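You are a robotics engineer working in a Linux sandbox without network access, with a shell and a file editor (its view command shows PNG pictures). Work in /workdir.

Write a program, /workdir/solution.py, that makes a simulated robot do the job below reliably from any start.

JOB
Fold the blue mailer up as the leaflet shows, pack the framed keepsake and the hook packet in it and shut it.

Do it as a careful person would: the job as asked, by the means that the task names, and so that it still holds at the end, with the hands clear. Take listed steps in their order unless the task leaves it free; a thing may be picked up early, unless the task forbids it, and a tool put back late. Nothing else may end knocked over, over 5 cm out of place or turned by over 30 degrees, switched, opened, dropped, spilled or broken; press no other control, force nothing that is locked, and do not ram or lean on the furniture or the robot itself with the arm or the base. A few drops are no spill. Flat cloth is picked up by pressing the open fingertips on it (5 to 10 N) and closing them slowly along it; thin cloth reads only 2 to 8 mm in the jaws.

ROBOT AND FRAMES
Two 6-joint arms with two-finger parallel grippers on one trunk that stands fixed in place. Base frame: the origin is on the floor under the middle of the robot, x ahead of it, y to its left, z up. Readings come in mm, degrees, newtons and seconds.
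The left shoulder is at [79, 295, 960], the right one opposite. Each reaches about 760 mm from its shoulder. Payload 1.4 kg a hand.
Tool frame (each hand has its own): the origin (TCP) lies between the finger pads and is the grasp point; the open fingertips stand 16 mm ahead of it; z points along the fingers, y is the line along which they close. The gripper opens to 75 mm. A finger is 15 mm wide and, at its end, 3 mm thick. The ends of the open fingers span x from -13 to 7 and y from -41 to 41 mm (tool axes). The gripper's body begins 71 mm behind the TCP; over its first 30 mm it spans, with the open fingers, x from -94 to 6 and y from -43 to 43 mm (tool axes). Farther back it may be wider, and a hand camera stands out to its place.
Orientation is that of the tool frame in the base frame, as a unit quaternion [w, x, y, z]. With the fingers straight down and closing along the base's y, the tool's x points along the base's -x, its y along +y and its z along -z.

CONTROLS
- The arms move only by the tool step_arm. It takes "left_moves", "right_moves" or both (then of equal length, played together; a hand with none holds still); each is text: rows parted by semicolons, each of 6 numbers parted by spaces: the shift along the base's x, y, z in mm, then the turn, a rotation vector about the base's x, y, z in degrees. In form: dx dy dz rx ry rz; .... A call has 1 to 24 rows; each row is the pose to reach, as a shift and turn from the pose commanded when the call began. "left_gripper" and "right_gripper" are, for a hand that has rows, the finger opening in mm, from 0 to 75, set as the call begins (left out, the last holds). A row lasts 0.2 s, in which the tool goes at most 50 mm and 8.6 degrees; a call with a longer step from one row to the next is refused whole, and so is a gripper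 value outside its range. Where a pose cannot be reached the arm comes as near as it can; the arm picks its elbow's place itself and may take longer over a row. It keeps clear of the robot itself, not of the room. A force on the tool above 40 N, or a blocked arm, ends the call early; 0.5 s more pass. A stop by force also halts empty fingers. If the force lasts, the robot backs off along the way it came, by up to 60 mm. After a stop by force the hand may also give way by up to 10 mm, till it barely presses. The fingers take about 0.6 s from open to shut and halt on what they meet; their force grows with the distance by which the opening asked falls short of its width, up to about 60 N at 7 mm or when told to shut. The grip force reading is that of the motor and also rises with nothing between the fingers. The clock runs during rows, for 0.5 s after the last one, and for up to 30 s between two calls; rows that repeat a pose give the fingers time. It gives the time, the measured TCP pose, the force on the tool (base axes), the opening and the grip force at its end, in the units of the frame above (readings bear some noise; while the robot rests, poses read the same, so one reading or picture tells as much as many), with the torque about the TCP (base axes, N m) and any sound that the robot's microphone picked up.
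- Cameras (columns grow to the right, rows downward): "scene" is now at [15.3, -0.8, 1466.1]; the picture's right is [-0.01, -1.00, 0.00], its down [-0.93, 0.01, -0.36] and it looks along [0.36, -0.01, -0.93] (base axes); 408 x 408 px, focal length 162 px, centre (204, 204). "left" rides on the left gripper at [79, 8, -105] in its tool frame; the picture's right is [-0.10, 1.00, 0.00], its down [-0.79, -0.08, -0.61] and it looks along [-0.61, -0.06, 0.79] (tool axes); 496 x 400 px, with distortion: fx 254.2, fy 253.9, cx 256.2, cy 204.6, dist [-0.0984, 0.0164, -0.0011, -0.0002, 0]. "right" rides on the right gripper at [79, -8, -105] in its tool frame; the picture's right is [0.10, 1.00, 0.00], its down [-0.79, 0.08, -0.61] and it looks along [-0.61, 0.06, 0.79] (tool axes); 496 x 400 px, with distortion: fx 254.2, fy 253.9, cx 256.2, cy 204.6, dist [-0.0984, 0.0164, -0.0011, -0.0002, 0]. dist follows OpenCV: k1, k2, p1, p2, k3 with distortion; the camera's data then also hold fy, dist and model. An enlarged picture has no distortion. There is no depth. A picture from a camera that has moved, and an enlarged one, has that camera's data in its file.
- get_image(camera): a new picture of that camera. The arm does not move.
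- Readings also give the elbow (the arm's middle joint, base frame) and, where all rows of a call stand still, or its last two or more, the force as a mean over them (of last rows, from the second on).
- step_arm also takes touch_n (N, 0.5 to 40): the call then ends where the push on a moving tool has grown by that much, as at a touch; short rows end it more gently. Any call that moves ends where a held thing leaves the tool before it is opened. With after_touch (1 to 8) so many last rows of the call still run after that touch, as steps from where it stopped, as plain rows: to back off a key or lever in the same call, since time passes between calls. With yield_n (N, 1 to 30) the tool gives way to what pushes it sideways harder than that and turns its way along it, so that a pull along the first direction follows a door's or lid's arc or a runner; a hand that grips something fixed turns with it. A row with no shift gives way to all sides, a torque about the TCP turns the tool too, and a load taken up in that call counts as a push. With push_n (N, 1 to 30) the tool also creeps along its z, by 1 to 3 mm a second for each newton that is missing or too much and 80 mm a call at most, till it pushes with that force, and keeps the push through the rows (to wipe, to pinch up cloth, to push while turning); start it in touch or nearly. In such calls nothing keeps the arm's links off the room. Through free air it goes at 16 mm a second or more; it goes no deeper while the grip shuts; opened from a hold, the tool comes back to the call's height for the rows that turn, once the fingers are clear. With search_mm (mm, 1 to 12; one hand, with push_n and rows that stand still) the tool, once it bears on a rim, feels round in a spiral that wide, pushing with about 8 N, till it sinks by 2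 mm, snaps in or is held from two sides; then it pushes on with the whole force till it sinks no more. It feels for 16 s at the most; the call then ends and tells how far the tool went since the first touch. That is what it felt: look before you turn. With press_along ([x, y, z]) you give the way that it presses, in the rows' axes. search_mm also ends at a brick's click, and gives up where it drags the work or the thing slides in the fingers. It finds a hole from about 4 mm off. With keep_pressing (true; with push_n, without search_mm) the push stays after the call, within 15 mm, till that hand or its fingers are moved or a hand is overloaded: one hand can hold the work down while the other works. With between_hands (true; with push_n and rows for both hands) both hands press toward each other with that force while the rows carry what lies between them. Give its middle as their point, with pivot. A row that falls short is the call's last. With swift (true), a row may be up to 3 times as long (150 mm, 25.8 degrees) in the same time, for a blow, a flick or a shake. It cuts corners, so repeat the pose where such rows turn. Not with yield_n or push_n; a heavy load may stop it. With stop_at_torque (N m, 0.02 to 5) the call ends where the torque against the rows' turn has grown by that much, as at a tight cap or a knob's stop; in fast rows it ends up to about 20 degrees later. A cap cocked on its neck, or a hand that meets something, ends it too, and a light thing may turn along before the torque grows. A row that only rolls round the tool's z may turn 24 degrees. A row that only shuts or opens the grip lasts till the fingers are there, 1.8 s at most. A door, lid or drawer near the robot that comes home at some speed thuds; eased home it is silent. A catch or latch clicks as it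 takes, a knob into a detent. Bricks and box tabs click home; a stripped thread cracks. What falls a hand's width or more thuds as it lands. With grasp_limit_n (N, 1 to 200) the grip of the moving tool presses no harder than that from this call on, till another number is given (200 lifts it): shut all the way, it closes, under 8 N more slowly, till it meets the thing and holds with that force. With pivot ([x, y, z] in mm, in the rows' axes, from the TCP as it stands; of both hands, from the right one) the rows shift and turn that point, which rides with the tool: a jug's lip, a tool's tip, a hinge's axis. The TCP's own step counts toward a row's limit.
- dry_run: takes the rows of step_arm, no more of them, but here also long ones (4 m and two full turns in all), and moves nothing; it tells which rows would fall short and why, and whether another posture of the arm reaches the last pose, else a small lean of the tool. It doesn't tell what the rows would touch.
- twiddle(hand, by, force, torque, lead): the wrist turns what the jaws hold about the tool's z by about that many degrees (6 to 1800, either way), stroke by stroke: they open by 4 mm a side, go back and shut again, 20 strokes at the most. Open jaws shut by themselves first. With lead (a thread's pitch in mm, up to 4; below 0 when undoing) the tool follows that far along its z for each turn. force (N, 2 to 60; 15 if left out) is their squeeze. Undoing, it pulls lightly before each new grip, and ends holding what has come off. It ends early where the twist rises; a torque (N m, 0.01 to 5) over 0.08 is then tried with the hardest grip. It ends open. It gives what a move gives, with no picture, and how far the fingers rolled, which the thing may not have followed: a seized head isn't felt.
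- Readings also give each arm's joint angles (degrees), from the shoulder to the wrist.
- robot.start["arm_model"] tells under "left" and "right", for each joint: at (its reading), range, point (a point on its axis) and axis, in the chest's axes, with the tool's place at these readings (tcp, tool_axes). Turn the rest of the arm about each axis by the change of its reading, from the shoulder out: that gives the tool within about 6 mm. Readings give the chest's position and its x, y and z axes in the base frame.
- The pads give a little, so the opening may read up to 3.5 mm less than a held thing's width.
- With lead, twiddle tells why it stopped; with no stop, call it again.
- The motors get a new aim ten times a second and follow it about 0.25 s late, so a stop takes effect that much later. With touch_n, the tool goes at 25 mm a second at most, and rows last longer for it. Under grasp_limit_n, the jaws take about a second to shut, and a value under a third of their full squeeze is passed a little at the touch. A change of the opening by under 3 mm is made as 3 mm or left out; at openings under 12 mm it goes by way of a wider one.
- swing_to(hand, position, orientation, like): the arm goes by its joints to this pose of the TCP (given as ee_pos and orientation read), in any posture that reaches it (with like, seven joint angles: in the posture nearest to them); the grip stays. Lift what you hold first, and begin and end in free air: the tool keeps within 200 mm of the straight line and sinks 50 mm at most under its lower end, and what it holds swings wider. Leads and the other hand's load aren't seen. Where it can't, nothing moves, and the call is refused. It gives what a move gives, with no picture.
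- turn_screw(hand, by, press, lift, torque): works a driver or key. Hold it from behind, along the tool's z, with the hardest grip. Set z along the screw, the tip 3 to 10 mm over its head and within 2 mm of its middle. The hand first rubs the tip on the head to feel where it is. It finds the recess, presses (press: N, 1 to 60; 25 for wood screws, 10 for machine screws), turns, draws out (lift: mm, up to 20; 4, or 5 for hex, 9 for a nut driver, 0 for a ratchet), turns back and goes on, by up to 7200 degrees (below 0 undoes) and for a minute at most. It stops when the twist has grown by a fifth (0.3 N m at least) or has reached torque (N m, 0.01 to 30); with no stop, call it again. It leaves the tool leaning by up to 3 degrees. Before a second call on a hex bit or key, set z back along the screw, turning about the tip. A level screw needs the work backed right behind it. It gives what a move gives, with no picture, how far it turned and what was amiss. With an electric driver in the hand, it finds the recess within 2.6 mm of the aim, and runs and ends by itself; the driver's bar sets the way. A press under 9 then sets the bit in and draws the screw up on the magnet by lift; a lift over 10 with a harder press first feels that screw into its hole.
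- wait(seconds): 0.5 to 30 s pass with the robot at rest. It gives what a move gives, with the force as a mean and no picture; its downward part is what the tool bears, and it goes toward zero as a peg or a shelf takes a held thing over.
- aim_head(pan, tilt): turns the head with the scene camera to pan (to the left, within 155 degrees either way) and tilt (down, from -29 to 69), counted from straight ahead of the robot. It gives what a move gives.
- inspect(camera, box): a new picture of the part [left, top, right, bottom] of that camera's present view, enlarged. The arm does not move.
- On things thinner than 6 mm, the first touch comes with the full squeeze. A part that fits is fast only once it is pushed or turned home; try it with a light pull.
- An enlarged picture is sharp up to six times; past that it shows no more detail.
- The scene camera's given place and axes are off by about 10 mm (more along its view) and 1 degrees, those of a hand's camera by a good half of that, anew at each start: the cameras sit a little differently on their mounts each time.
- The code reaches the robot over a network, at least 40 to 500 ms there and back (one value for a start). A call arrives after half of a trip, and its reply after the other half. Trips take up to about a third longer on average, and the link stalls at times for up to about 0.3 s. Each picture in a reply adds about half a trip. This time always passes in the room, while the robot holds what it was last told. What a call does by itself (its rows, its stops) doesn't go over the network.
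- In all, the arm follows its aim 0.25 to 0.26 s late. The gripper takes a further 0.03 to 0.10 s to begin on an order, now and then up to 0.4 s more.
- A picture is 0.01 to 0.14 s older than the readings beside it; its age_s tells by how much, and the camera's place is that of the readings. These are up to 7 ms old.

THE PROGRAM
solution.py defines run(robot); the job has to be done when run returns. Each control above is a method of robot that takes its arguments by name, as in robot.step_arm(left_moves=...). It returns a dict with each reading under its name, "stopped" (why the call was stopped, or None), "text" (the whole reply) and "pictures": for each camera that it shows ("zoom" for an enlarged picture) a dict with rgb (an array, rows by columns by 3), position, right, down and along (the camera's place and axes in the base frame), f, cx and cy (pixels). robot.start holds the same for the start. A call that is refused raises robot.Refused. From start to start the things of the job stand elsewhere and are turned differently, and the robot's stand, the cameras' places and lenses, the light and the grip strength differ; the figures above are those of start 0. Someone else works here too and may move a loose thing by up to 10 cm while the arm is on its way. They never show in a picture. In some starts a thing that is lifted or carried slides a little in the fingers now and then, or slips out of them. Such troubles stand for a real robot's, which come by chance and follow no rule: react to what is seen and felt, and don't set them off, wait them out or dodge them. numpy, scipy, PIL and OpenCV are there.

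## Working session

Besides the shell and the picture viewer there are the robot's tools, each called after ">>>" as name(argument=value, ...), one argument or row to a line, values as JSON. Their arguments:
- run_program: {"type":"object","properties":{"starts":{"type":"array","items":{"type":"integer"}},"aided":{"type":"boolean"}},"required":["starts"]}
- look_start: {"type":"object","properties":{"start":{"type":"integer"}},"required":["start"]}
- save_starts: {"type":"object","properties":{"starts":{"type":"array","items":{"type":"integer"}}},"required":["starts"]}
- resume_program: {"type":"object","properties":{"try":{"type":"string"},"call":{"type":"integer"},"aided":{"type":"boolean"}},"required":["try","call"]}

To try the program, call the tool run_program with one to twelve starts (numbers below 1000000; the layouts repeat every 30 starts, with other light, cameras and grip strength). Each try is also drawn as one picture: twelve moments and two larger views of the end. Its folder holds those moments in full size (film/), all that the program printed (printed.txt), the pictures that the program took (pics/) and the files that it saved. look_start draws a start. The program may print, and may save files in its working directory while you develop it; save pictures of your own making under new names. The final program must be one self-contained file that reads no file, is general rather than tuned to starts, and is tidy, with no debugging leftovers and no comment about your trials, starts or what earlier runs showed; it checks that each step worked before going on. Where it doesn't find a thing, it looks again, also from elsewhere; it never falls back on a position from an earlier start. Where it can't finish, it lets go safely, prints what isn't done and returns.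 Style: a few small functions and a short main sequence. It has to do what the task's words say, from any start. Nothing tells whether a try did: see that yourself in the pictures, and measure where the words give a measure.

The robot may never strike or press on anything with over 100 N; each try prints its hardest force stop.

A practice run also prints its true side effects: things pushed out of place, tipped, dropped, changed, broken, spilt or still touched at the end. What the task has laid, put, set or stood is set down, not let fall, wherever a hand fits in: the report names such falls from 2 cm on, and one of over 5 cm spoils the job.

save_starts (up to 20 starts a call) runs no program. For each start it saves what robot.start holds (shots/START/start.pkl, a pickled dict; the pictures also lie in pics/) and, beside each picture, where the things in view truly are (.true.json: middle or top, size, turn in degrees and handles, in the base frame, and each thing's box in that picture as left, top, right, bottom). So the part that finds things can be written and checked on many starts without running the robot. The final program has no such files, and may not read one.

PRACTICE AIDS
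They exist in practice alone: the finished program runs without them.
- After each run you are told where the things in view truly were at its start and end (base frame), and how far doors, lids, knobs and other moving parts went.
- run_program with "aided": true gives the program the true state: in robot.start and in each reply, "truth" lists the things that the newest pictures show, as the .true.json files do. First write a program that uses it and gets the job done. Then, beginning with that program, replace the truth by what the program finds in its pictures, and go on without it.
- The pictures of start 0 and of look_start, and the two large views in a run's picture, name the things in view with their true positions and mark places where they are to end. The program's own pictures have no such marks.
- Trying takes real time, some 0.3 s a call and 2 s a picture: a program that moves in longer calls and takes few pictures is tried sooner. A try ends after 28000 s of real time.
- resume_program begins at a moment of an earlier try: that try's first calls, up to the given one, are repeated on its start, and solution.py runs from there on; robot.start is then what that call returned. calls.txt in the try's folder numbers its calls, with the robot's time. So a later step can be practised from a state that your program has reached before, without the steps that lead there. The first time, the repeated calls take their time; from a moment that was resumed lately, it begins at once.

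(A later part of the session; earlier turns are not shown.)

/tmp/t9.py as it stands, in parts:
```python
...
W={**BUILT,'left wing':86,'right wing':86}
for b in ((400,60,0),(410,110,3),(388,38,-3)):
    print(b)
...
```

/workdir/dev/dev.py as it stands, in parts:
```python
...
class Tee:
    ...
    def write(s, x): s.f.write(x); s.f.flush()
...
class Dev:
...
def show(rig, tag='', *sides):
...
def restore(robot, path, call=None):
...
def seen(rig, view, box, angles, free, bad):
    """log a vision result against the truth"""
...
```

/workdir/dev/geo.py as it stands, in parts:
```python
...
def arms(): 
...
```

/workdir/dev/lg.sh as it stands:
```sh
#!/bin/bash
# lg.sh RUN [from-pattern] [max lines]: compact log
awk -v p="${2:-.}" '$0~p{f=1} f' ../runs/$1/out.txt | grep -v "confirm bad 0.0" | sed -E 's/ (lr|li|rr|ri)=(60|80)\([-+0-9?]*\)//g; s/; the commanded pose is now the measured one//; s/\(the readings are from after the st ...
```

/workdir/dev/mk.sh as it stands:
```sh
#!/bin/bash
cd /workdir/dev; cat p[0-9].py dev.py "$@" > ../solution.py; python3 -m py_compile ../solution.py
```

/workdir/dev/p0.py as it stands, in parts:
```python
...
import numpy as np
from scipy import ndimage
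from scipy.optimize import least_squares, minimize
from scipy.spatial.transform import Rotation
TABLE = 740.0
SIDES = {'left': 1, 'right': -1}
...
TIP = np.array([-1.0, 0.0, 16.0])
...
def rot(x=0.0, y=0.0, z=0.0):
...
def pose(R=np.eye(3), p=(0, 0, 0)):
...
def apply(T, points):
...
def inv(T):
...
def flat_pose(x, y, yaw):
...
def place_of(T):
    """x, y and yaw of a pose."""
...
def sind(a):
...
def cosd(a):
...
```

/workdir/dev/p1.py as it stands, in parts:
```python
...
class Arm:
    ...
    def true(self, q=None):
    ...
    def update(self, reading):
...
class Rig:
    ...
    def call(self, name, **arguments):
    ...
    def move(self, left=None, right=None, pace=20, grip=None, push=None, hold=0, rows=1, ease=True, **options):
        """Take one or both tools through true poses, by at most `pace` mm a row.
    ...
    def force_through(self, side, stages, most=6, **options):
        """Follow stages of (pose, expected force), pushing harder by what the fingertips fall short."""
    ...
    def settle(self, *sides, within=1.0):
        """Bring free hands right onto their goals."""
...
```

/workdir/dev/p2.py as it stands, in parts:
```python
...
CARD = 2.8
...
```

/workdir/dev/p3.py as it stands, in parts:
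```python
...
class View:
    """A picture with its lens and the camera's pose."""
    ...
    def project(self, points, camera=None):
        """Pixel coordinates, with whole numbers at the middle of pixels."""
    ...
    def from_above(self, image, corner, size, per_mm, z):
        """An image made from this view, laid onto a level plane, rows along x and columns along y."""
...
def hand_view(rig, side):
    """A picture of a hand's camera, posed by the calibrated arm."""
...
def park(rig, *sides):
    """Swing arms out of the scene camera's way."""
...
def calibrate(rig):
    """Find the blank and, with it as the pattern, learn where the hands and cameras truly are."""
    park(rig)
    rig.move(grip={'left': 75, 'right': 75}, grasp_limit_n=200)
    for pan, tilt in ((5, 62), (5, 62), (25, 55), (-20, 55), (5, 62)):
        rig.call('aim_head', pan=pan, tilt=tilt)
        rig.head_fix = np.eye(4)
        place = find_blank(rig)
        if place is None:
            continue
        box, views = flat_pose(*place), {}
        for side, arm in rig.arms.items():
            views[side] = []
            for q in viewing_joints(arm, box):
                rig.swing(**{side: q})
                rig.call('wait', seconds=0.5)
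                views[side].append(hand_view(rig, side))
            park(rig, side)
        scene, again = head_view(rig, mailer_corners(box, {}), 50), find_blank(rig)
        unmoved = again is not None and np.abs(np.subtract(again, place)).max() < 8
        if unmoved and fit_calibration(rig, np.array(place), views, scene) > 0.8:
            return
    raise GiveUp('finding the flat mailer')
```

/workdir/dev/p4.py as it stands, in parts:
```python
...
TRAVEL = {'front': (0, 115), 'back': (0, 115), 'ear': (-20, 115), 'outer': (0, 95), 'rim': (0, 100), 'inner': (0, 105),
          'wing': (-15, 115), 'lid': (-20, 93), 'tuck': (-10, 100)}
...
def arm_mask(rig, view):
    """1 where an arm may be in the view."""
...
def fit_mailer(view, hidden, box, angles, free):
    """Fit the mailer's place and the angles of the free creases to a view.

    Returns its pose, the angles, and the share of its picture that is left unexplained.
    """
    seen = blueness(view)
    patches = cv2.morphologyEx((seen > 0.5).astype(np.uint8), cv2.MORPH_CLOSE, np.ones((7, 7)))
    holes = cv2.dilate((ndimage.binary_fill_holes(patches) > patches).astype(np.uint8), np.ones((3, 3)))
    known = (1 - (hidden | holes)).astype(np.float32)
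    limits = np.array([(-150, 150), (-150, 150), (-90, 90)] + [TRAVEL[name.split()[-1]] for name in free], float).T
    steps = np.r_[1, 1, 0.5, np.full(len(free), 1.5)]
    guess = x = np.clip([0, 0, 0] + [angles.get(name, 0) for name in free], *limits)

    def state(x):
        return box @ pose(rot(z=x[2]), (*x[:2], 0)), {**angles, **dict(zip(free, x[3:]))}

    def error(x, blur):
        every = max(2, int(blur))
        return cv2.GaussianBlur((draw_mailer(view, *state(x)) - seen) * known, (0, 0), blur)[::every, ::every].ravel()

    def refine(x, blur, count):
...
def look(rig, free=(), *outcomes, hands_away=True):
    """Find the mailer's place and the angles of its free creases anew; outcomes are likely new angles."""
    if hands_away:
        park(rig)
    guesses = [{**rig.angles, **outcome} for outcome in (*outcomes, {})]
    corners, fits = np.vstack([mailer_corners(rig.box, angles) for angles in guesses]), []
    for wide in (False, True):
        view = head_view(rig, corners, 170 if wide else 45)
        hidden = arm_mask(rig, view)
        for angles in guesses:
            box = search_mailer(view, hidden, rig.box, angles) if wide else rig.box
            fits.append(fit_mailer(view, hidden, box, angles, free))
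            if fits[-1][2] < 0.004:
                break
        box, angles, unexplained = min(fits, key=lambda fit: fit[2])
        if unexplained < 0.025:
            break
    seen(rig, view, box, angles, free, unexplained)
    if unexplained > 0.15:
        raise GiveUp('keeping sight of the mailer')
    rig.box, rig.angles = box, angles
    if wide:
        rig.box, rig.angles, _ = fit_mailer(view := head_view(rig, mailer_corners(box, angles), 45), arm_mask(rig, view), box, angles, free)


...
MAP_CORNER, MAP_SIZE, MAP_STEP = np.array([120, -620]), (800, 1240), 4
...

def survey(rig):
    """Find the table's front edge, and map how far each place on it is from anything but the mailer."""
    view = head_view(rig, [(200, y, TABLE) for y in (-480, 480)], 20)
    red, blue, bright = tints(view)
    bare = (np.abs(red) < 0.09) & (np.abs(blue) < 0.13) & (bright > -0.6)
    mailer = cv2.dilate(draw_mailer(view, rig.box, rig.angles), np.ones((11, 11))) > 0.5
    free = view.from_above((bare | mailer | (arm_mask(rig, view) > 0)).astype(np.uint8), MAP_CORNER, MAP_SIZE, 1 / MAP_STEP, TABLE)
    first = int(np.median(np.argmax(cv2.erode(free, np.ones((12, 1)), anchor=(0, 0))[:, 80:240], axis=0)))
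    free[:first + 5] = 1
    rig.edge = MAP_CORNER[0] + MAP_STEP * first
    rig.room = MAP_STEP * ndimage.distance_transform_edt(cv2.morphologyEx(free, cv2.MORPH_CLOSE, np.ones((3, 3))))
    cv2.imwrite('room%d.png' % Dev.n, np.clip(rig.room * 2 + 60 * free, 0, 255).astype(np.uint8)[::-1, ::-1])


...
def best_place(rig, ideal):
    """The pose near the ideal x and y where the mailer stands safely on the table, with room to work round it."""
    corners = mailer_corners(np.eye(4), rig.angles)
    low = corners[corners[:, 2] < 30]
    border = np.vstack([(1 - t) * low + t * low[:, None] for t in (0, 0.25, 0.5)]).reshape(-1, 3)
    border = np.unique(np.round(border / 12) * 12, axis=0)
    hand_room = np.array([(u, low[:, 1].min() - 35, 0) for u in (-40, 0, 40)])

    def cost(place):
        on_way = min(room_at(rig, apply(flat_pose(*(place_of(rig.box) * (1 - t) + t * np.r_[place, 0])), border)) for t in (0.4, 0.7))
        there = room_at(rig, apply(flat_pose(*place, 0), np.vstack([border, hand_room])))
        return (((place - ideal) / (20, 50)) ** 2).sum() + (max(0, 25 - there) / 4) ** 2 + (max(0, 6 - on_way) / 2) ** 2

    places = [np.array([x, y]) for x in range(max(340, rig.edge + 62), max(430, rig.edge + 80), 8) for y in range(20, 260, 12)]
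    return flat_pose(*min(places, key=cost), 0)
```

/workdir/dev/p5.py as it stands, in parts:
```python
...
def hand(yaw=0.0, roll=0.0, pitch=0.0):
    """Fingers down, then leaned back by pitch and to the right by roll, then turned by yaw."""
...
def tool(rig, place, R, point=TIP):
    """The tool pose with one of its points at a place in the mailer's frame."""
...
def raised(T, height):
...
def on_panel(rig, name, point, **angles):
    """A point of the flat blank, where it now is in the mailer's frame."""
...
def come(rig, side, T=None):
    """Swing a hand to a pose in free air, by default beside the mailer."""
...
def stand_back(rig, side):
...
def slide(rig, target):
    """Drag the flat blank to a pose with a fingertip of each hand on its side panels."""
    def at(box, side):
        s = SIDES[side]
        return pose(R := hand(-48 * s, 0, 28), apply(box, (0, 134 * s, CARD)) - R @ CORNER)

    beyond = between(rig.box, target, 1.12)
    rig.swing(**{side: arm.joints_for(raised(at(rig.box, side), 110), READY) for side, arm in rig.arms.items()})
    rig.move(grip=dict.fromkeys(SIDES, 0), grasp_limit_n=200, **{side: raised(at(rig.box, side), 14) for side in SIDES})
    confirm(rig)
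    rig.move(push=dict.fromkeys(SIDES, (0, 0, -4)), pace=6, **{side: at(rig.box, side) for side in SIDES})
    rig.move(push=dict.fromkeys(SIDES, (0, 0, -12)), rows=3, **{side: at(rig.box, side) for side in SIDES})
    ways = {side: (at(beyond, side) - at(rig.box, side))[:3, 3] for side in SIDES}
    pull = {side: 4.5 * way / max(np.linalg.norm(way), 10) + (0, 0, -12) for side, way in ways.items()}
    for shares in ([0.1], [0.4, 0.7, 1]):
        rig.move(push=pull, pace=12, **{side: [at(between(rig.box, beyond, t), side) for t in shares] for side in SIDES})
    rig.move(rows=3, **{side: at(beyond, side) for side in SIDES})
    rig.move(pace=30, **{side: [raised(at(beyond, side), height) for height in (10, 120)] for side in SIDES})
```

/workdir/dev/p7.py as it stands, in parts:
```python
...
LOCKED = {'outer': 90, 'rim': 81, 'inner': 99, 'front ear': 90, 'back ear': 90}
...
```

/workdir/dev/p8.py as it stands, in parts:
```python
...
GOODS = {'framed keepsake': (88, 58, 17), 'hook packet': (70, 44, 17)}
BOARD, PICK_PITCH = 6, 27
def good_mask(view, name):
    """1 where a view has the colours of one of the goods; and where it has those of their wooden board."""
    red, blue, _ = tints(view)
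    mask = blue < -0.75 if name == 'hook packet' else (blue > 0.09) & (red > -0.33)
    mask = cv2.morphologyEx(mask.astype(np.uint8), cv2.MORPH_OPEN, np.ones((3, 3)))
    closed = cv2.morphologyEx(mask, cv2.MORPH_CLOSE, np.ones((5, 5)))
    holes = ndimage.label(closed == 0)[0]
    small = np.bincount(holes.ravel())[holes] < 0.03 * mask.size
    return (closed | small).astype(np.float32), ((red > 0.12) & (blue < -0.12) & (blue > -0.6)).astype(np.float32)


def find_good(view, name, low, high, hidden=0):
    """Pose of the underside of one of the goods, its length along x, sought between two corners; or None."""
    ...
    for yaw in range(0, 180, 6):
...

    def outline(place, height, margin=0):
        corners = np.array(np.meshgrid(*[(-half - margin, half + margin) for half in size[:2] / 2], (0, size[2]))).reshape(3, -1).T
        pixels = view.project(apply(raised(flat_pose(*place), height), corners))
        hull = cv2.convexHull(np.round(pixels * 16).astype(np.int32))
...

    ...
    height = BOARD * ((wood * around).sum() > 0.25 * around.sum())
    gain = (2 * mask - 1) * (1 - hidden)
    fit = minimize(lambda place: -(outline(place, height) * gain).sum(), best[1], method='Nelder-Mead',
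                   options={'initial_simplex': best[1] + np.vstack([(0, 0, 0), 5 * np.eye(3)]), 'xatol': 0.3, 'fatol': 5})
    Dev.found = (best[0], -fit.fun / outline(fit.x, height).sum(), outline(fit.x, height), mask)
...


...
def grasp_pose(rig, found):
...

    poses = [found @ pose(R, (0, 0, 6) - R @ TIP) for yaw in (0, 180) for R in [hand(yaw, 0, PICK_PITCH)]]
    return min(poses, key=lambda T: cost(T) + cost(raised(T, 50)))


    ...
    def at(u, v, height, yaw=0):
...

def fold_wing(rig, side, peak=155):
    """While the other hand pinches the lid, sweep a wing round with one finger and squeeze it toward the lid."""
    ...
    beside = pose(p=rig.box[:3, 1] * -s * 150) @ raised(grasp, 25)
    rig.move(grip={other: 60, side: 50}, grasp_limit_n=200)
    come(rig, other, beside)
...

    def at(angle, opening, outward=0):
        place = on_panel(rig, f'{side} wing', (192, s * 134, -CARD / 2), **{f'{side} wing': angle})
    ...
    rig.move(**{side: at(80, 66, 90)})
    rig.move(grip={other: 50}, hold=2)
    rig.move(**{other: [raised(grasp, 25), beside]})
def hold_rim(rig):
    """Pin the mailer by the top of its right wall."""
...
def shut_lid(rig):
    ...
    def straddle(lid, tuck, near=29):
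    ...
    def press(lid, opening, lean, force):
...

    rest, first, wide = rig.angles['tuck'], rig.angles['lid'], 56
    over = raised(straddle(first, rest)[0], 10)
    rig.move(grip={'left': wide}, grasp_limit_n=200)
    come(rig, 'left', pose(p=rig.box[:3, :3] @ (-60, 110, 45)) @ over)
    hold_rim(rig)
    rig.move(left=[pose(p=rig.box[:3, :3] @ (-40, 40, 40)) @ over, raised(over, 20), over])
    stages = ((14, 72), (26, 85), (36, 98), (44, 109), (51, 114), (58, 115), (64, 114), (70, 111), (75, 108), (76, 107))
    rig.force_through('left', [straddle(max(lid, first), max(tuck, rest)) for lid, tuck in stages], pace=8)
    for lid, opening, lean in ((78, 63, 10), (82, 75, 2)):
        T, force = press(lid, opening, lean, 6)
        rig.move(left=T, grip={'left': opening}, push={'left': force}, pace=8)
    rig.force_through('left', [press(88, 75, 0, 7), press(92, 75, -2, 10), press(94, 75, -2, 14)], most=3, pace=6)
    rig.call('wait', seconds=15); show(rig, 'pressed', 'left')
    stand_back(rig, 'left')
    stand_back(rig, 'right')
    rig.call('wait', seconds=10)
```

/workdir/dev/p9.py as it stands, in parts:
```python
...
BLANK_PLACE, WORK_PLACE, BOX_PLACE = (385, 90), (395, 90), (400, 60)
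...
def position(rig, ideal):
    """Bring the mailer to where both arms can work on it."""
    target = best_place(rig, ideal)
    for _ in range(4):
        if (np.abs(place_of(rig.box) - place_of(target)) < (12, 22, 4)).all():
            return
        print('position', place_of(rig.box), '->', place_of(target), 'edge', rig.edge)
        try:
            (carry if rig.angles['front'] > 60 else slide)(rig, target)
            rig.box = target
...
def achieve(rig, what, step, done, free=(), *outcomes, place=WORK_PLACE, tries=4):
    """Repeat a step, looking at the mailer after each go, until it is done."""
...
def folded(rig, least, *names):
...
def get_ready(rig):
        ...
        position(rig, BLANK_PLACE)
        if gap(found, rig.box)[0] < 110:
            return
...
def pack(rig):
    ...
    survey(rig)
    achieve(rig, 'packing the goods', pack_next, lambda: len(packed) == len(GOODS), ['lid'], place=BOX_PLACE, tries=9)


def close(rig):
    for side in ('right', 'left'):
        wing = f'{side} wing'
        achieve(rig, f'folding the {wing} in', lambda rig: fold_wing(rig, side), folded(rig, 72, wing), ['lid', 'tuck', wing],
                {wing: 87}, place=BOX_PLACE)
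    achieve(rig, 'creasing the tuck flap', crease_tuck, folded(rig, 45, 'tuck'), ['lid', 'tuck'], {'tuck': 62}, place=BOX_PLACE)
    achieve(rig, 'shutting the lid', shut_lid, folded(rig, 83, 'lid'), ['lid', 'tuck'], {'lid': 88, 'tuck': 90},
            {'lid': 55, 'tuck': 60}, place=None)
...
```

```bash
cd /workdir/dev; python3 - <<'EOF'
def sub(path, *pairs):
    s=open(path).read()
    for a,b in pairs:
        assert s.count(a)==1,(path,a,s.count(a))
        s=s.replace(a,b)
    open(path,'w').write(s)
sub('p0.py',("from scipy import ndimage\n","from scipy import ndimage, stats\n"))
s=open('p3.py').read().replace('stats','sizes').replace("> 0.8:\n            return","> 0.6:\n            return"); open('p3.py','w').write(s)
sub('p4.py',
("ndimage.binary_fill_holes(patches) > patches)","ndimage.binary_fill_holes(patches | hidden) > (patches | hidden))"),
("""    limits = np.array([(-150, 150), (-150, 150), (-90, 90)] + [TRAVEL[name.split()[-1]] for name in free], float).T
    steps = np.r_[1, 1, 0.5, np.full(len(free), 1.5)]
    guess = x = np.clip([0, 0, 0] + [angles.get(name, 0) for name in free], *limits)
""","""    ranges = [np.clip(angles[name] + np.array([-50, 50]), *TRAVEL[name.split()[-1]]) for name in free]
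    limits = np.array([(-150, 150), (-150, 150), (-90, 90)] + ranges, float).T
    steps = np.r_[1, 1, 0.5, np.full(len(free), 1.5)]
    guess = x = np.clip([0, 0, 0] + [angles[name] for name in free], *limits)
"""),
("guesses = [{**rig.angles, **outcome} for outcome in (*outcomes, {})]","guesses = [{**rig.angles, **outcome} for outcome in (*outcomes, {}) if set(outcome) <= set(free)]"),
("""    free = view.from_above((bare | mailer | (arm_mask(rig, view) > 0)).astype(np.uint8), MAP_CORNER, MAP_SIZE, 1 / MAP_STEP, TABLE)
    first = int(np.median(np.argmax(cv2.erode(free, np.ones((12, 1)), anchor=(0, 0))[:, 80:240], axis=0)))
    free[:first + 5] = 1
    rig.edge = MAP_CORNER[0] + MAP_STEP * first
""","""    bare, covered = (view.from_above(mask.astype(np.uint8), MAP_CORNER, MAP_SIZE, 1 / MAP_STEP, TABLE)
                     for mask in (bare, mailer | (arm_mask(rig, view) > 0)))
    firsts = np.argmax(cv2.erode(bare & ~covered, np.ones((12, 1)), anchor=(0, 0)), axis=0)
    columns = [c for c in range(75, 260) if not covered[max(firsts[c] - 4, 0):firsts[c], c].any()]
    slope, first = stats.theilslopes(firsts[columns], np.subtract(columns, 185), method='joint')[:2]
    free = bare | covered | (np.arange(len(bare))[:, None] < first + 5 + slope * (np.arange(bare.shape[1]) - 185))
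    rig.edge = int(MAP_CORNER[0] + MAP_STEP * first)
"""),
("range(max(340, rig.edge + 62), max(430, rig.edge + 80), 8)","range(max(340, rig.edge + 84), max(430, rig.edge + 100), 8)"),
)
sub('p5.py',("(0, 0, -12)), rows=3","(0, 0, -9)), rows=3"),("+ (0, 0, -12) for side","+ (0, 0, -9) for side"))
sub('p8.py',
("""    mask = blue < -0.75 if name == 'hook packet' else (blue > 0.09) & (red > -0.33)
""","""    yellow = blue < np.minimum(-0.38, -2.2 * red - 0.08)
    mask = yellow if name == 'hook packet' else (blue > 0.08) & (red > -0.33)
"""),
("((red > 0.12) & (blue < -0.12) & (blue > -0.6)).astype(np.float32)","((red > 0.06) & (blue < -0.06) & ~yellow).astype(np.float32)"),
("""    def outline(place, height, margin=0):
        corners = np.array(np.meshgrid(*[(-half - margin, half + margin) for half in size[:2] / 2], (0, size[2]))).reshape(3, -1).T
""","""    def outline(place, height, margin=0, levels=(0, size[2])):
        corners = np.array(np.meshgrid(*[(-half - margin, half + margin) for half in size[:2] / 2], levels)).reshape(3, -1).T
"""),
("""    gain = (2 * mask - 1) * (1 - hidden)
    fit = minimize(lambda place: -(outline(place, height) * gain).sum(), best[1], method='Nelder-Mead',
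""","""
    def cost(place):
        """The top has to have the colours; the sides, which lie in shade, may have them."""
        return ((0.4 * outline(place, height, levels=size[2:]) * (1 - mask) - outline(place, height) * mask) * (1 - hidden)).sum()

    fit = minimize(cost, best[1], method='Nelder-Mead',
"""),
("(0, 0, 6) - R @ TIP) for yaw in (0, 180) for R in [hand(yaw, 0, PICK_PITCH)]]","(-7 * cosd(yaw), 0, 6) - R @ TIP) for yaw in (0, 180) for R in [hand(yaw, 0, PICK_PITCH)]]"),
)
s=open('p8.py').read()
a=s.index("    def at(angle, opening, outward=0):"); b=s.index("    rig.move(grip={other: 50}, hold=2)")
s=s[:a]+'''    def at(before, beyond, opening=62):
        """The inner finger so far before the lid's face and beyond its edge; the other one stays behind the lid."""
        place = on_panel(rig, 'lid', (192, s * (92 + beyond), before))
        return tool(rig, place, hand(-90 * s, 0, 62), (-8, -s * opening / 2, 16))

    come(rig, side, raised(at(-28, 130), 30))
    rig.move(**{side: at(-28, 41)})
    rig.settle(side, within=2)
    for before, beyond in ((8, 41), (27, 36), (39, 24), (45, 6), (46, -12), (44, -28)):
        angle = np.degrees(np.arctan2(before, beyond))
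        force = rig.box[:3, :3] @ (-cosd(angle), -s * sind(angle), 0) * min(1 + angle / 45, 3)
        lever = apply(at(before, beyond), TIP) - apply(grasp, TIP)
        rig.move(pace=10, rows=2, ease=False, push={side: force, other: -np.r_[force, 0.5 * np.cross(lever, force)]},
                 **{side: at(before, beyond), other: grasp})
    for opening in (40, 26, gap):
        rig.move(grip={side: opening}, pace=10, rows=3, **{side: at(opening - CARD / 2, -30, opening), other: grasp})
    rig.call('wait', seconds=10); show(rig, 'held', side, other)
    rig.move(grip={side: 70}, hold=2, **{side: at(62, -10, 70)})
    rig.move(**{side: [at(62, 60, 70), raised(at(40, 130), 30)]})
'''+s[b:]
s=s.replace("def fold_wing(rig, side, peak=155):","def fold_wing(rig, side, gap=17):").replace("grip={other: 60, side: 50}","grip={other: 60, side: 62}")
a=s.index("    rest, first, wide = ")
s=s[:a]+'''    rest, first, wide = rig.angles['tuck'], rig.angles['lid'], 56
    tucked = first > 72
    over = raised(press(first, 75, 0, 0)[0] if tucked else straddle(first, rest)[0], 10)
    rig.move(grip={'left': 75 if tucked else wide}, grasp_limit_n=200)
    come(rig, 'left', pose(p=rig.box[:3, :3] @ (-60, 110, 45)) @ over)
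    hold_rim(rig)
    rig.move(left=[pose(p=rig.box[:3, :3] @ (-40, 40, 40)) @ over, raised(over, 20), over])
    if not tucked:
        stages = ((14, 72), (26, 85), (36, 98), (44, 109), (51, 114), (58, 115), (64, 114), (70, 111), (75, 108), (76, 107))
        rig.force_through('left', [straddle(max(lid, first), max(tuck, rest)) for lid, tuck in stages], pace=8)
        for lid, opening, lean in ((78, 63, 10), (82, 75, 2)):
            T, force = press(lid, opening, lean, 6)
            rig.move(left=T, grip={'left': opening}, push={'left': force}, pace=8)
    rig.force_through('left', [press(88, 75, 0, 7), press(92, 75, -2, 10), press(94, 75, -2, 14)], most=3, pace=6)
    rig.call('wait', seconds=15); show(rig, 'pressed', 'left')
    stand_back(rig, 'left')
    stand_back(rig, 'right')
    rig.call('wait', seconds=10)


def lid_is_shut(rig):
    """From above a lid that is ajar looks shut, so see it from the side with the left hand's camera."""
    if rig.angles['lid'] < 60:
        return False
    come(rig, 'left', tool(rig, (0, 190, 125), hand(-90, 0, 50)))
    rig.call('wait', seconds=0.5)
    view = hand_view(rig, 'left')
    fingers = np.zeros(view.rgb.shape[:2], np.uint8)
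    fingers[int(view.project(apply(rig.arms['left'].true(), (7, 38, 16)))[1]) - 6:] = 1
    box, angles, bad = fit_mailer(view, fingers, rig.box, rig.angles, ['lid']); seen(rig, view, box, angles, ['lid'], bad)
    rig.angles['lid'] = angles['lid']
    park(rig, 'left')
    return angles['lid'] > 84
'''
open('p8.py','w').write(s)
sub('p9.py',
("""    target = best_place(rig, ideal)
    for _ in range(4):
        if (np.abs(place_of(rig.box) - place_of(target)) < (12, 22, 4)).all():
""","""    target, standing = best_place(rig, ideal), rig.angles['front'] > 60
    for _ in range(4):
        off = np.abs(place_of(rig.box) - place_of(target))
        if (off < ((12, 22, 4) if standing else (16, 28, 9))).all() and rig.box[0, 3] > rig.edge + 78:
"""),
("(carry if rig.angles['front'] > 60 else slide)","(carry if standing else slide)"),
("[0] < 110:","[0] < 60:"),
("['lid'], place=BOX_PLACE, tries=9)","['lid'], tries=9)"),
("    survey(rig)\n    achieve(rig, 'packing","    achieve(rig, 'packing"),
("def close(rig):\n","def close(rig):\n    survey(rig)\n"),
("folded(rig, 72, wing)","folded(rig, 84, wing)"),("{wing: 87}","{wing: 93}"),
("shut_lid, folded(rig, 83, 'lid'), ['lid', 'tuck']","shut_lid, lambda: lid_is_shut(rig), ['lid', 'tuck']"),
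)
EOF
cat > /tmp/g5.py <<'EOF'
exec(open('/workdir/dev/lib.py').read())
def load(f):
    d=pickle.load(open(f,'rb')); v=View.__new__(View); v.__dict__.update(d[0]); return v,d
for run in sorted(glob.glob('/workdir/runs/042*')):
  n={}
  for f in sorted(glob.glob(run+'/g*.pkl')):
    v,d=load(f); m=d[1]['blue mailer']; G=d[3]@inv(flat_pose(*m['centre'][:2],m['yaw']+90))
    for name in GOODS:
        t=d[1][name]; T=G@flat_pose(*t['centre'][:2],t['yaw']+90*('keep' in name))
        c=v.project(T[:3,3]); 
        if np.abs(c-(v.K[0,2],v.K[1,2]-80*v.dist.any())).max()>60: continue
        k=(name,v.dist.any(),t['centre'][2]); n[k]=n.get(k,0)+1
        if n[k]>1: continue
        F=find_good(v,name,T[:2,3]-25,T[:2,3]+25)
        if F is None: print(f,'none'); continue
        if (inv(T)@v.pose)[0,3]>0: T=T@pose(rot(z=180))
        e=place_of(inv(T)@F); e[2]=(e[2]+90)%180-90
        print(f[-15:-4],'hand' if k[1] else 'head',name[:4],e,'z%d/%d'%(F[2,3],t['centre'][2]-8),'%.2f %.2f'%Dev.found[:2])
EOF
python3 /tmp/g5.py | paste - - | sed -E 's/ +/ /g'
```

```text
tart60/g392 hand fram [ 9.3 6.4 -1.4] z746/746 1.00 0.77	tart60/g424 hand hook [-3.5 -1.8 -0.8] z746/746 0.92 0.58
tart60/g460 head hook [3. 1.2 0.1] z740/743 0.99 0.77	tart68/g386 hand fram [8.1 1.9 1.6] z746/746 1.00 0.74
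tart68/g411 hand hook [-2.9 -6.9 0.6] z746/746 0.95 0.84	tart68/g430 head hook [6.1 0.1 2.8] z740/743 0.97 0.64
tart71/g374 hand fram [ 6.7 0.9 -0.5] z746/746 1.00 0.79	tart71/g397 hand hook [-1.1 -2. -0.1] z746/746 0.89 0.55
tart71/g414 head hook [ 4.4 -0.3 0.1] z740/743 0.99 0.72	tart74/g429 hand fram [15.3 4.9 -1. ] z746/746 1.00 0.78
tart74/g451 head fram [20.3 1.2 0.3] z740/743 0.78 0.39	tart74/g458 hand hook [ 0.1 -2. 0.4] z746/746 0.72 0.35
tart74/g475 head hook [ 7.4 0.7 -0.6] z740/743 0.99 0.69	tart82/g370 hand fram [8.6 2.4 0.4] z746/746 1.00 0.78
tart82/g395 hand hook [51.9 1.8 -0.1] z740/746 0.70 0.25	  File "<stdin>", line 48
    ""","""
        ^^^
SyntaxError: invalid syntax. Perhaps you forgot a comma?
```

```bash
cd /workdir/dev; cat > sub.py <<'EOF'
#!/usr/bin/env python3
"""stdin: '@@ file' lines; blocks '<<<<' old '====' new '>>>>'; in old, a line '....' matches anything in between"""
import sys,re
text=sys.stdin.read(); open('/tmp/last_sub.txt','w').write(text); files={}; path=None
for m in re.finditer(r'^@@ (\S+)$|^<<<<\n(.*?)\n====\n(.*?)\n?>>>>$',text,re.S|re.M):
    if m[1]: path=m[1]; files.setdefault(path,open(path).read()); continue
    s=files[path]; parts=m[2].split('\n....\n')
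    if s.count(parts[0])!=1: print('FAILED',path,s.count(parts[0]),parts[0][:70]); continue
    a=s.index(parts[0]); b=a+len(parts[0])
    if len(parts)>1: b=s.index(parts[1],b)+len(parts[1])
    files[path]=s[:a]+m[3]+s[b:]
for p,s in files.items(): open(p,'w').write(s)
EOF
chmod +x sub.py; sed -i 's/stats/sizes/g; s/scene) > 0.8:/scene) > 0.6:/' p3.py; ./sub.py <<'EOF'
@@ p0.py
<<<<
from scipy import ndimage
====
from scipy import ndimage, stats
>>>>
@@ p4.py
<<<<
ndimage.binary_fill_holes(patches) > patches)
====
ndimage.binary_fill_holes(patches | hidden) > (patches | hidden))
>>>>
<<<<
    limits = np.array([(-150, 150), (-150, 150), (-90, 90)] + [TRAVEL[name.split()[-1]] for name in free], float).T
====
    ranges = [np.clip(angles[name] + np.array([-50, 50]), *TRAVEL[name.split()[-1]]) for name in free]
    limits = np.array([(-150, 150), (-150, 150), (-90, 90)] + ranges, float).T
>>>>
<<<<
for outcome in (*outcomes, {})]
====
for outcome in (*outcomes, {}) if set(outcome) <= set(free)]
>>>>
<<<<
    free = view.from_above((bare | mailer
....
    rig.edge = MAP_CORNER[0] + MAP_STEP * first
====
    bare, covered = (view.from_above(mask.astype(np.uint8), MAP_CORNER, MAP_SIZE, 1 / MAP_STEP, TABLE)
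                     for mask in (bare, mailer | (arm_mask(rig, view) > 0)))
    firsts = np.argmax(cv2.erode(bare & ~covered, np.ones((12, 1)), anchor=(0, 0)), axis=0)
    columns = [c for c in range(75, 260) if not covered[max(firsts[c] - 4, 0):firsts[c], c].any()]
    slope, first = stats.theilslopes(firsts[columns], np.subtract(columns, 185), method='joint')[:2]
    free = bare | covered | (np.arange(len(bare))[:, None] < first + 5 + slope * (np.arange(bare.shape[1]) - 185))
    rig.edge = int(MAP_CORNER[0] + MAP_STEP * first)
>>>>
<<<<
rig.edge + 62), max(430, rig.edge + 80), 8)
====
rig.edge + 84), max(430, rig.edge + 100), 8)
>>>>
@@ p5.py
<<<<
(0, 0, -12)), rows=3
====
(0, 0, -9)), rows=3
>>>>
<<<<
+ (0, 0, -12) for side
====
+ (0, 0, -9) for side
>>>>
@@ p8.py
<<<<
    mask = blue < -0.75 if name == 'hook packet' else (blue > 0.09) & (red > -0.33)
====
    yellow = blue < np.minimum(-0.38, -2.2 * red - 0.08)
    mask = yellow if name == 'hook packet' else (blue > 0.08) & (red > -0.33)
>>>>
<<<<
((red > 0.12) & (blue < -0.12) & (blue > -0.6))
====
((red > 0.06) & (blue < -0.06) & ~yellow)
>>>>
<<<<
    def outline(place, height, margin=0):
....
(0, size[2]))).reshape(3, -1).T
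====
    def outline(place, height, margin=0, levels=(0, size[2])):
        corners = np.array(np.meshgrid(*[(-half - margin, half + margin) for half in size[:2] / 2], levels)).reshape(3, -1).T
>>>>
<<<<
    gain = (2 * mask - 1) * (1 - hidden)
....
best[1], method='Nelder-Mead',
====

    def cost(place):
        """The top has to have the colours; the sides, which lie in shade, may have them."""
        return ((0.4 * outline(place, height, levels=size[2:]) * (1 - mask) - outline(place, height) * mask) * (1 - hidden)).sum()

    fit = minimize(cost, best[1], method='Nelder-Mead',
>>>>
<<<<
(0, 0, 6) - R @ TIP) for yaw
====
(-7 * cosd(yaw), 0, 6) - R @ TIP) for yaw
>>>>
<<<<
def fold_wing(rig, side, peak=155):
====
def fold_wing(rig, side, squeezed=17):
>>>>
<<<<
grip={other: 60, side: 50}
====
grip={other: 60, side: 62}
>>>>
<<<<
    def at(angle, opening, outward=0):
....
    rig.move(**{side: at(80, 66, 90)})
====
    def at(before, beyond, opening=62):
        """One finger so far before the lid's face and beyond its edge; the other one stays behind the lid."""
        place = on_panel(rig, 'lid', (192, s * (92 + beyond), before))
        return tool(rig, place, hand(-90 * s, 0, 62), (-8, -s * opening / 2, 16))

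    come(rig, side, raised(at(-28, 130), 30))
    rig.move(**{side: at(-28, 41)})
    rig.settle(side, within=2)
    for before, beyond in ((8, 41), (27, 36), (39, 24), (45, 6), (46, -12), (44, -28)):
        angle = np.degrees(np.arctan2(before, beyond))
        force = rig.box[:3, :3] @ (-cosd(angle), -s * sind(angle), 0) * min(1 + angle / 45, 3)
        lever = apply(at(before, beyond), TIP) - apply(grasp, TIP)
        rig.move(pace=10, rows=2, ease=False, push={side: force, other: -np.r_[force, 0.5 * np.cross(lever, force)]},
                 **{side: at(before, beyond), other: grasp})
    for opening in (40, 26, squeezed):
        rig.move(grip={side: opening}, pace=10, rows=3, **{side: at(opening - CARD / 2, -30, opening), other: grasp})
    rig.call('wait', seconds=10); show(rig, 'held', side, other)
    rig.move(grip={side: 70}, hold=2, **{side: at(62, -10, 70)})
    rig.move(**{side: [at(62, 60, 70), raised(at(40, 130), 30)]})
>>>>
<<<<
    over = raised(straddle(first, rest)[0], 10)
    rig.move(grip={'left': wide}, grasp_limit_n=200)
====
    tucked = first > 72
    over = raised(press(first, 75, 0, 0)[0] if tucked else straddle(first, rest)[0], 10)
    rig.move(grip={'left': 75 if tucked else wide}, grasp_limit_n=200)
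>>>>
<<<<
    stages = ((14, 72), (26, 85)
....
push={'left': force}, pace=8)
====
    if not tucked:
        stages = ((14, 72), (26, 85), (36, 98), (44, 109), (51, 114), (58, 115), (64, 114), (70, 111), (75, 108), (76, 107))
        rig.force_through('left', [straddle(max(lid, first), max(tuck, rest)) for lid, tuck in stages], pace=8)
        for lid, opening, lean in ((78, 63, 10), (82, 75, 2)):
            T, force = press(lid, opening, lean, 6)
            rig.move(left=T, grip={'left': opening}, push={'left': force}, pace=8)
>>>>
<<<<
    stand_back(rig, 'right')
    rig.call('wait', seconds=10)
====
    stand_back(rig, 'right')
    rig.call('wait', seconds=10)


def lid_is_shut(rig):
    """From above a lid that is ajar looks shut, so see it from the side with the left hand's camera."""
    if rig.angles['lid'] < 60:
        return False
    come(rig, 'left', tool(rig, (0, 190, 125), hand(-90, 0, 50)))
    rig.call('wait', seconds=0.5)
    view = hand_view(rig, 'left')
    fingers = np.zeros(view.rgb.shape[:2], np.uint8)
    fingers[int(view.project(apply(rig.arms['left'].true(), (7, 38, 16)))[1]) - 6:] = 1
    box, angles, bad = fit_mailer(view, fingers, rig.box, rig.angles, ['lid']); seen(rig, view, box, angles, ['lid'], bad)
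    rig.angles['lid'] = angles['lid']
    park(rig, 'left')
    return angles['lid'] > 84
>>>>
@@ p9.py
<<<<
    target = best_place(rig, ideal)
....
< (12, 22, 4)).all():
====
    target, standing = best_place(rig, ideal), rig.angles['front'] > 60
    for _ in range(4):
        off = np.abs(place_of(rig.box) - place_of(target))
        if (off < ((12, 22, 4) if standing else (16, 28, 9))).all() and rig.box[0, 3] > rig.edge + 78:
>>>>
<<<<
(carry if rig.angles['front'] > 60 else slide)
====
(carry if standing else slide)
>>>>
<<<<
[0] < 110:
====
[0] < 60:
>>>>
<<<<
['lid'], place=BOX_PLACE, tries=9)
====
['lid'], tries=9)
>>>>
<<<<
    survey(rig)
    achieve(rig, 'packing
====
    achieve(rig, 'packing
>>>>
<<<<
def close(rig):
====
def close(rig):
    survey(rig)
>>>>
<<<<
folded(rig, 72, wing)
====
folded(rig, 84, wing)
>>>>
<<<<
{wing: 87}
====
{wing: 93}
>>>>
<<<<
shut_lid, folded(rig, 83, 'lid'),
====
shut_lid, lambda: lid_is_shut(rig),
>>>>
EOF
python3 /tmp/g5.py | paste - - | sed -E 's/ +/ /g'
```

```text
tart60/g392 hand fram [-3.3 7.3 -0.9] z746/746 1.00 0.72	tart60/g424 hand hook [-5.9 -2.4 -0.5] z746/746 0.94 0.95
tart60/g460 head hook [0.1 0.2 0.1] z740/743 1.00 0.94	tart68/g386 hand fram [-4.5 1.4 2.5] z746/746 1.00 0.69
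tart68/g411 hand hook [-4.4 -7.1 -0.4] z746/746 0.90 0.97	tart68/g430 head hook [-0.3 -0.4 0.1] z740/743 1.00 0.92
tart71/g374 hand fram [-6.7 0.6 -1.6] z746/746 1.00 0.73	tart71/g397 hand hook [-3.1 -2.7 0.2] z746/746 0.91 0.96
tart71/g414 head hook [-0.4 -0.2 0.7] z740/743 1.00 0.91	tart74/g429 hand fram [-0.2 4.8 -0.9] z746/746 1.00 0.72
tart74/g451 head fram [13.6 1.1 -0. ] z740/743 0.78 0.60	tart74/g458 hand hook [-1.5 -2.3 0. ] z746/746 0.89 0.98
tart74/g475 head hook [ 0.7 0.2 -0.3] z740/743 1.00 0.89	tart82/g370 hand fram [-4. 2.3 -0.1] z746/746 1.00 0.72
tart82/g395 hand hook [ 0.1 2. -0.5] z746/746 0.88 0.97	
```

```bash
cd /workdir/dev; grep -n "== packing" ../runs/042_start71/out.txt | head -1; sed -i 's/for b in ((400,60,0),(410,110,3),(388,38,-3)):/for b in eval(sys.argv[1]):/; s/,(.shut2.,.*shut_lid)):/,("side",{**W,"tuck":90,"lid":88},{},lambda r:come(r,"left",tool(r,(0,190,125),hand(-90,0,50))))):/' /tmp/t9.py; python3 /tmp/t9.py "[(400,60,0),(445,130,0)]" 2>&1 | grep -v "body-T\|park" | cut -c1-150
cat > e41.py <<'EOF'
def fix(rig):
    for side in SIDES: rig.angles.update({f'{side} {name}': angle for name, angle in LOCKED.items()})
def main(robot):
    rig=restore(robot,'042_start71',CALL); fix(rig)
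    pack(rig); Dev.trace=('left','right'); close(rig); show(rig)
EOF
```

```text
69:== packing the goods 363
(400, 60, 0)
  wingR
  fold_wing:11  r.body-rw 4 
  fold_wing:12  r.body-rw 3 
  fold_wing:13  r.body-rw 3 
  fold_wing:14  r.body-rw 3 
  wingL
  fold_wing:11  l.body-lw 4 
  fold_wing:12  l.body-lw 3 
  fold_wing:13  l.body-lw 3 
  fold_wing:14  l.body-lw 3 
  fold_wing:16 miss 0mm 5deg  [ -17   39   80   83   33 -115]
  tuck
  crease_tuck:11  l.body-lw -7 
  shut
  shut_lid:7 miss 0mm 7deg  [ 29  47  39  85  75 -59]
  side
(445, 130, 0)
  wingR
  fold_wing:11  r.body-rw 4 
  fold_wing:12  r.body-rw 3 
  fold_wing:13  r.body-rw 3 
  fold_wing:14  r.body-rw 3 
  wingL
  fold_wing:3 miss 0mm 18deg  [ 41  67  14  67  75 -46]
  fold_wing:5 miss 0mm 6deg  [ -12   64   40   85   30 -105]
  fold_wing:6 miss 0mm 16deg  [ -13   57   54   85   30 -111] [ 41  67  14  67  75 -46]
  fold_wing:7 miss 0mm 16deg  [ -13   54   60   85   30 -114] [ 41  67  14  67  75 -46]
  fold_wing:8 miss 0mm 16deg  [ -12   52   65   83   30 -114] [ 41  67  14  67  75 -46]
  fold_wing:9 miss 0mm 16deg  [  -9   48   71   77   29 -110] [ 41  67  14  67  75 -46]
  fold_wing:10 miss 0mm 16deg  [  -7   46   75   71   29 -105] [ 41  67  14  67  75 -46]
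  fold_wing:11 miss 0mm 16deg l.body-lw 4 [  -5   45   77   67   28 -101] [ 41  67  14  67  75 -46]
  fold_wing:12 miss 0mm 16deg l.body-lw 3 [  -5   43   79   65   28 -100] [ 41  67  14  67  75 -46]
  fold_wing:13 miss 0mm 16deg l.body-lw 3 [  -5   45   77   66   28 -100] [ 41  67  14  67  75 -46]
  fold_wing:14 miss 0mm 16deg l.body-lw 3 [  -5   46   75   67   28 -100] [ 41  67  14  67  75 -46]
  fold_wing:16 miss 0mm 12deg  [ -24   47   64   85   35 -115]
  fold_wing:17 miss 0mm 16deg  [ 41  67  14  67  75 -46]
  fold_wing:18 miss 0mm 18deg  [ 28  57  24  85  72 -61]
  tuck
  crease_tuck:11  l.body-lw -7 
  shut
  shut_lid:7 miss 0mm 10deg  [ 20  48  38  85  74 -69]
  force_through:8 miss 0mm 6deg  [ 21  46  46  85  74 -68]
  side
```

```bash
cd /workdir/dev; sed -i 's/CALL/363/' e41.py; ./mk.sh e41.py; grep -c . ../runs/042_start71/calls.txt; python3 - <<'EOF'
import pickle
log=pickle.load(open('/workdir/runs/042_start71/log.pkl','rb'))
print([(n,name,r.get('t')) for n,name,kw,r,a in log[360:365]])
EOF
sed -n 361,365p ../runs/042_start71/calls.txt
```

```text
702
[(361, 'step_arm', 941.6), (362, 'step_arm', 944.0), (363, 'inspect', None), (364, 'inspect', None), (365, 'inspect', None)]
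361 941.6 s step_arm
362 944.0 s step_arm
363 944.3 s inspect
364 944.9 s inspect
365 945.4 s inspect
```

>>> resume_program(
  try="042_start71",
  call=363,
  aided=true,
)

```text
start 71: the program ran to its end; ended at 1674 s after 280 calls; force stops 3, the hardest at 44 N; side effects: none; picture: runs/043_start71/film.png
truly, at the start (base frame, mm): blue mailer middle [321.0, 7.0, 741.0], turned -100.0 degrees; framed keepsake middle [424.0, -310.0, 754.0], turned -73.0 degrees; blue mailer inside top [324.0, 6.0, 743.0], turned -100.0 degrees; hook packet middle [322.0, -334.0, 754.0], turned -82.0 degrees; blue mailer front wall middle [230.0, 23.0, 741.0], turned to 0.0 degrees (shut 90.0, open 0.0); blue mailer right front ear middle [209.0, -103.0, 741.0], turned to -0.0 degrees (shut 90.0, open 0.0); blue mailer right outer wall middle [298.0, -125.0, 741.0], turned to 0.0 degrees (shut 90.0, open 0.0); blue mailer right wall top middle [292.0, -158.0, 741.0], turned to 0.0 degrees (shut 90.0, open 0.0); blue mailer back wall middle [411.0, -9.0, 741.0], turned to -0.0 degrees (shut 90.0, open 0.0); blue mailer right back ear middle [388.0, -134.0, 741.0], turned to 0.0 degrees (shut 90.0, open 0.0); blue mailer left front ear middle [253.0, 148.0, 741.0], turned to -0.0 degrees (shut 90.0, open 0.0); blue mailer right inner wall middle [286.0, -191.0, 741.0], turned to 0.0 degrees (shut 90.0, open 0.0); blue mailer left outer wall middle [344.0, 139.0, 741.0], turned to 0.0 degrees (shut 90.0, open 0.0); goods board middle [381.0, -320.0, 743.0], turned -77.0 degrees; blue mailer left wall top middle [349.0, 173.0, 741.0], turned to 0.0 degrees (shut 90.0, open 0.0); blue mailer left back ear middle [432.0, 117.0, 741.0], turned to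 0.0 degrees (shut 90.0, open 0.0)
truly, at the end (base frame, mm): goods board middle [381.0, -320.0, 743.0], turned -77.0 degrees; blue mailer left wall top middle [366.0, 173.0, 803.0], turned to 80.8 degrees (shut 90.0, open 0.0); blue mailer left outer wall middle [365.0, 176.0, 772.0], turned to 89.6 degrees (shut 90.0, open 0.0); blue mailer left inner wall middle [366.0, 169.0, 774.0], turned to 98.4 degrees (shut 90.0, open 0.0); blue mailer left lid wing middle [367.0, 164.0, 778.0], turned to 90.8 degrees (shut 90.0, open 0.0)
truly, parts that move: blue mailer front wall turns from 90 (shut) to 0 (open) degrees: 0 at the start, 0 to 139.7 on the way, 89.4 at the end; blue mailer right front ear turns from 90 (shut) to 0 (open) degrees: -0 at the start, -7.2 to 145.3 on the way, 89.5 at the end; blue mailer right outer wall turns from 90 (shut) to 0 (open) degrees: 0 at the start, 0 to 90.6 on the way, 89.6 at the end; blue mailer right wall top turns from 90 (shut) to 0 (open) degrees: 0 at the start, 0 to 97.7 on the way, 80.7 at the end; blue mailer back wall turns from 90 (shut) to 0 (open) degrees: -0 at the start, -0.1 to 143.5 on the way, 90.7 at the end; blue mailer right back ear turns from 90 (shut) to 0 (open) degrees: 0 at the start, -16 to 150.2 on the way, 89.6 at the end; blue mailer left front ear turns from 90 (shut) to 0 (open) degrees: -0 at the start, -7.2 to 150.7 on the way, 89.5 at the end; blue mailer right inner wall turns from 90 (shut) to 0 (open) degrees: 0 at the start, 0 to 111 on the way, 98.5 at the end
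```

```bash
cd /workdir/dev; ./lg.sh 043_start71 . 300 | grep -v "^#[0-9]* \. " | sed -E 's/ F\[[^]]*\]//g; s/ p\[[^]]*\]//g' | cut -c1-150 | head -70
```

```text
position [396. 56. 0.] -> [396. 92. 0.] edge 208
#367 confirm bad 0.119 moved [0.2 0.2 -0.1] err [1.9 -3.2 0.1]
#369 pinch 2.6 | d(-2 2 0) tilt 1 z 1 F=89 B=89 lfe=90 lbe=90 lo=90 lr=81 li=98 rfe=90 rbe=90? ro=90? rr=80 ri=99 | l [-62.8 38.3 41.5] e[0.1 -0.9 0.6
#374 look bad 0.000 at [395 91 -1] moved [-0.6 -1.4 -0.6] err [3.1 -2.7 -0.5] | 
== packing the goods 374
#376 head keepsake [422.3 -317. 15.6] z746 0.99 0.82 true [424.0, -310.0, 754.0] 17
#378 head packet [320.8 -339.7 96.6] z746 1.00 0.98 true [322.0, -334.0, 754.0] 98
#384 hand keepsake [420.7 -316.9 15.8] z746 1.00 0.71 true [424.0, -310.0, 754.0] 17
#386 gripped | d(-3 3 0) | r [24.5 -409.5 11.9] e[1.4 -0.3 -0.1] o58
#395 down | d(-3 3 0) | r [-0.5 32.2 7.3] e[-0.5 0.2 0.5] o58
#399 look bad 0.000 at [395 91 -1] moved [0. -0. -0.] err [3.1 -2.7 -0.5] | L=2(+2)
== packing the goods 399
#401 head keepsake [402.4 123.5 0.3] z740 0.99 0.91 true [392.0, 130.0, 751.0] 2
#403 head packet [320.8 -339.7 96.7] z746 1.00 0.97 true [322.0, -334.0, 754.0] 98
#408 hand packet [318.9 -336.7 97.1] z746 0.91 0.94 true [322.0, -334.0, 754.0] 98
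#410 gripped | d(-3 3 0) | r [-71. -422.2 13.1] e[1.6 -1. 1.1] o43
#419 down | d(-3 3 0) | r [-3.9 -39.4 8.8] e[-3.9 -0.4 2.] o43
#423 look bad 0.000 at [395 91 -1] moved [0.1 0. 0.] err [3.1 -2.7 -0.5] | L=2(+2?)
== packing the goods 423
#425 head keepsake [402.3 123.5 0.6] z740 0.99 0.92 true [392.0, 130.0, 751.0] 2
#427 head packet [402.1 50.9 -0.6] z740 1.00 0.93 true [394.0, 58.0, 751.0] 1
#429 look bad 0.000 at [395 91 -1] moved [-0. -0. -0.] err [3.1 -2.7 -0.5] | L=2(+2)
position [395.4 90.6 -0.6] -> [396. 56. 0.] edge 210
#434 confirm bad 0.108 moved [-0. -0.2 -0.2] err [3.1 -3. -0.7]
#436 pinch 2.6 | d(-2 3 -1) | l [-63.4 38.6 41.] e[-0.5 -0.6 0.] o3
#441 look bad 0.000 at [395 57 0] moved [-1. 0.8 0.1] err [2.6 -2.5 0.3] | 
== folding the right wing in 441
#448 pinch 2.4 | d(-2 3 0) | l [62.3 25.6 168.8] e[-0.6 0.6 -0.] o2
 STOP 463 stopped in row 3 (right hand): the held thing left the tool
#467 held | d(-3 6 0) rw=150 | r [53.4 -69.9 121.2] e[-2.6 -4.6 -4.4] o16 | l [60.5 25.2 168.5] e[-2.4 0.2 -0.4] o2
#473 look bad 0.000 at [396 59 0] moved [1.4 2.1 -0.1] err [3. -2.5 0.2] | L=3(+3?) T=-2(-2?) rw=89(+0?)
== folding the left wing in 473
#479 pinch 2.3 | d(-3 1 0) | r [61.7 -26.3 166.9] e[-0. -1.3 -1.9] o2
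#492 held | d(-3 1 1) | l [51.2 66.9 123.8] e[-4. 1.6 -1.6] o17 | r [61.8 -26.6 166.9] e[0.1 -1.6 -2.] o2
#499 look bad 0.003 at [396 56 0] moved [-0.6 -3.1 0.4] err [2.3 -2.7 -0.4] | L=3(+3?) T=-1(+0?) lw=91(+1)
== creasing the tuck flap 499
#513 pinch 2.1 | d(-2 4 0) | l [62. 2.6 202.6] e[0.6 0.5 0.3] o2
#518 held | d(1 4 -1) | l [93.2 4.1 174.8] e[2.7 2. 0.9] o2 | r [-13.7 -100.7 64.7] e[-1.7 -0.7 0.7] o0
#527 look bad 0.008 at [397 58 1] moved [1.5 2.6 0.3] err [2.8 -3.1 -0.2] | L=3(+5?) T=62(-2?)
== shutting the lid 527
#552 pressed | d(-5 4 1) | l [-8.5 -2.4 71.7] e[28.8 -1.6 7.3] o75
#562 look bad 0.006 at [387 65 7] moved [-10. 6.3 6.1] err [0.9 -3.7 -0.1] | L=40(+6?) T=73(-6)
== shutting the lid 563
#589 pressed | d(-1 4 0) | l [-32.3 0.7 62.5] e[5. 1.5 -1.9] o75
#598 look bad 0.008 at [387 65 7] moved [0.1 0.5 0.1] err [1.2 -3.2 -0.1] | L=66(-25?) T=10(-79?)
#601 look bad 0.000 at [383 62 5] moved [-5.2 -2.8 -1.8] err [-4. -6. -2.] | L=58(-33) T=10(-79)
== shutting the lid 602
#630 pressed | d(-1 4 0) | l [-46.9 8.1 64.3] e[-9.6 8.9 -0.1] o74
#639 look bad 0.001 at [388 66 7] moved [1.1 0.9 -0.] err [1.3 -3.1 -0.1] | L=91(-1?) T=90(+2?)
#642 look bad 0.005 at [385 63 6] moved [-4.2 -2.8 -1.] err [-2.9 -5.9 -1.1] | L=93(+2)
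#643 | d(-1 3 0) F=89? B=91? L=91? T=88? lfe=90 lbe=90 lo=90 lr=81 li=98 lw=91 rfe=90? rbe=90? ro=90? rr=81? ri=98? rw=89?
real 1017 s
```

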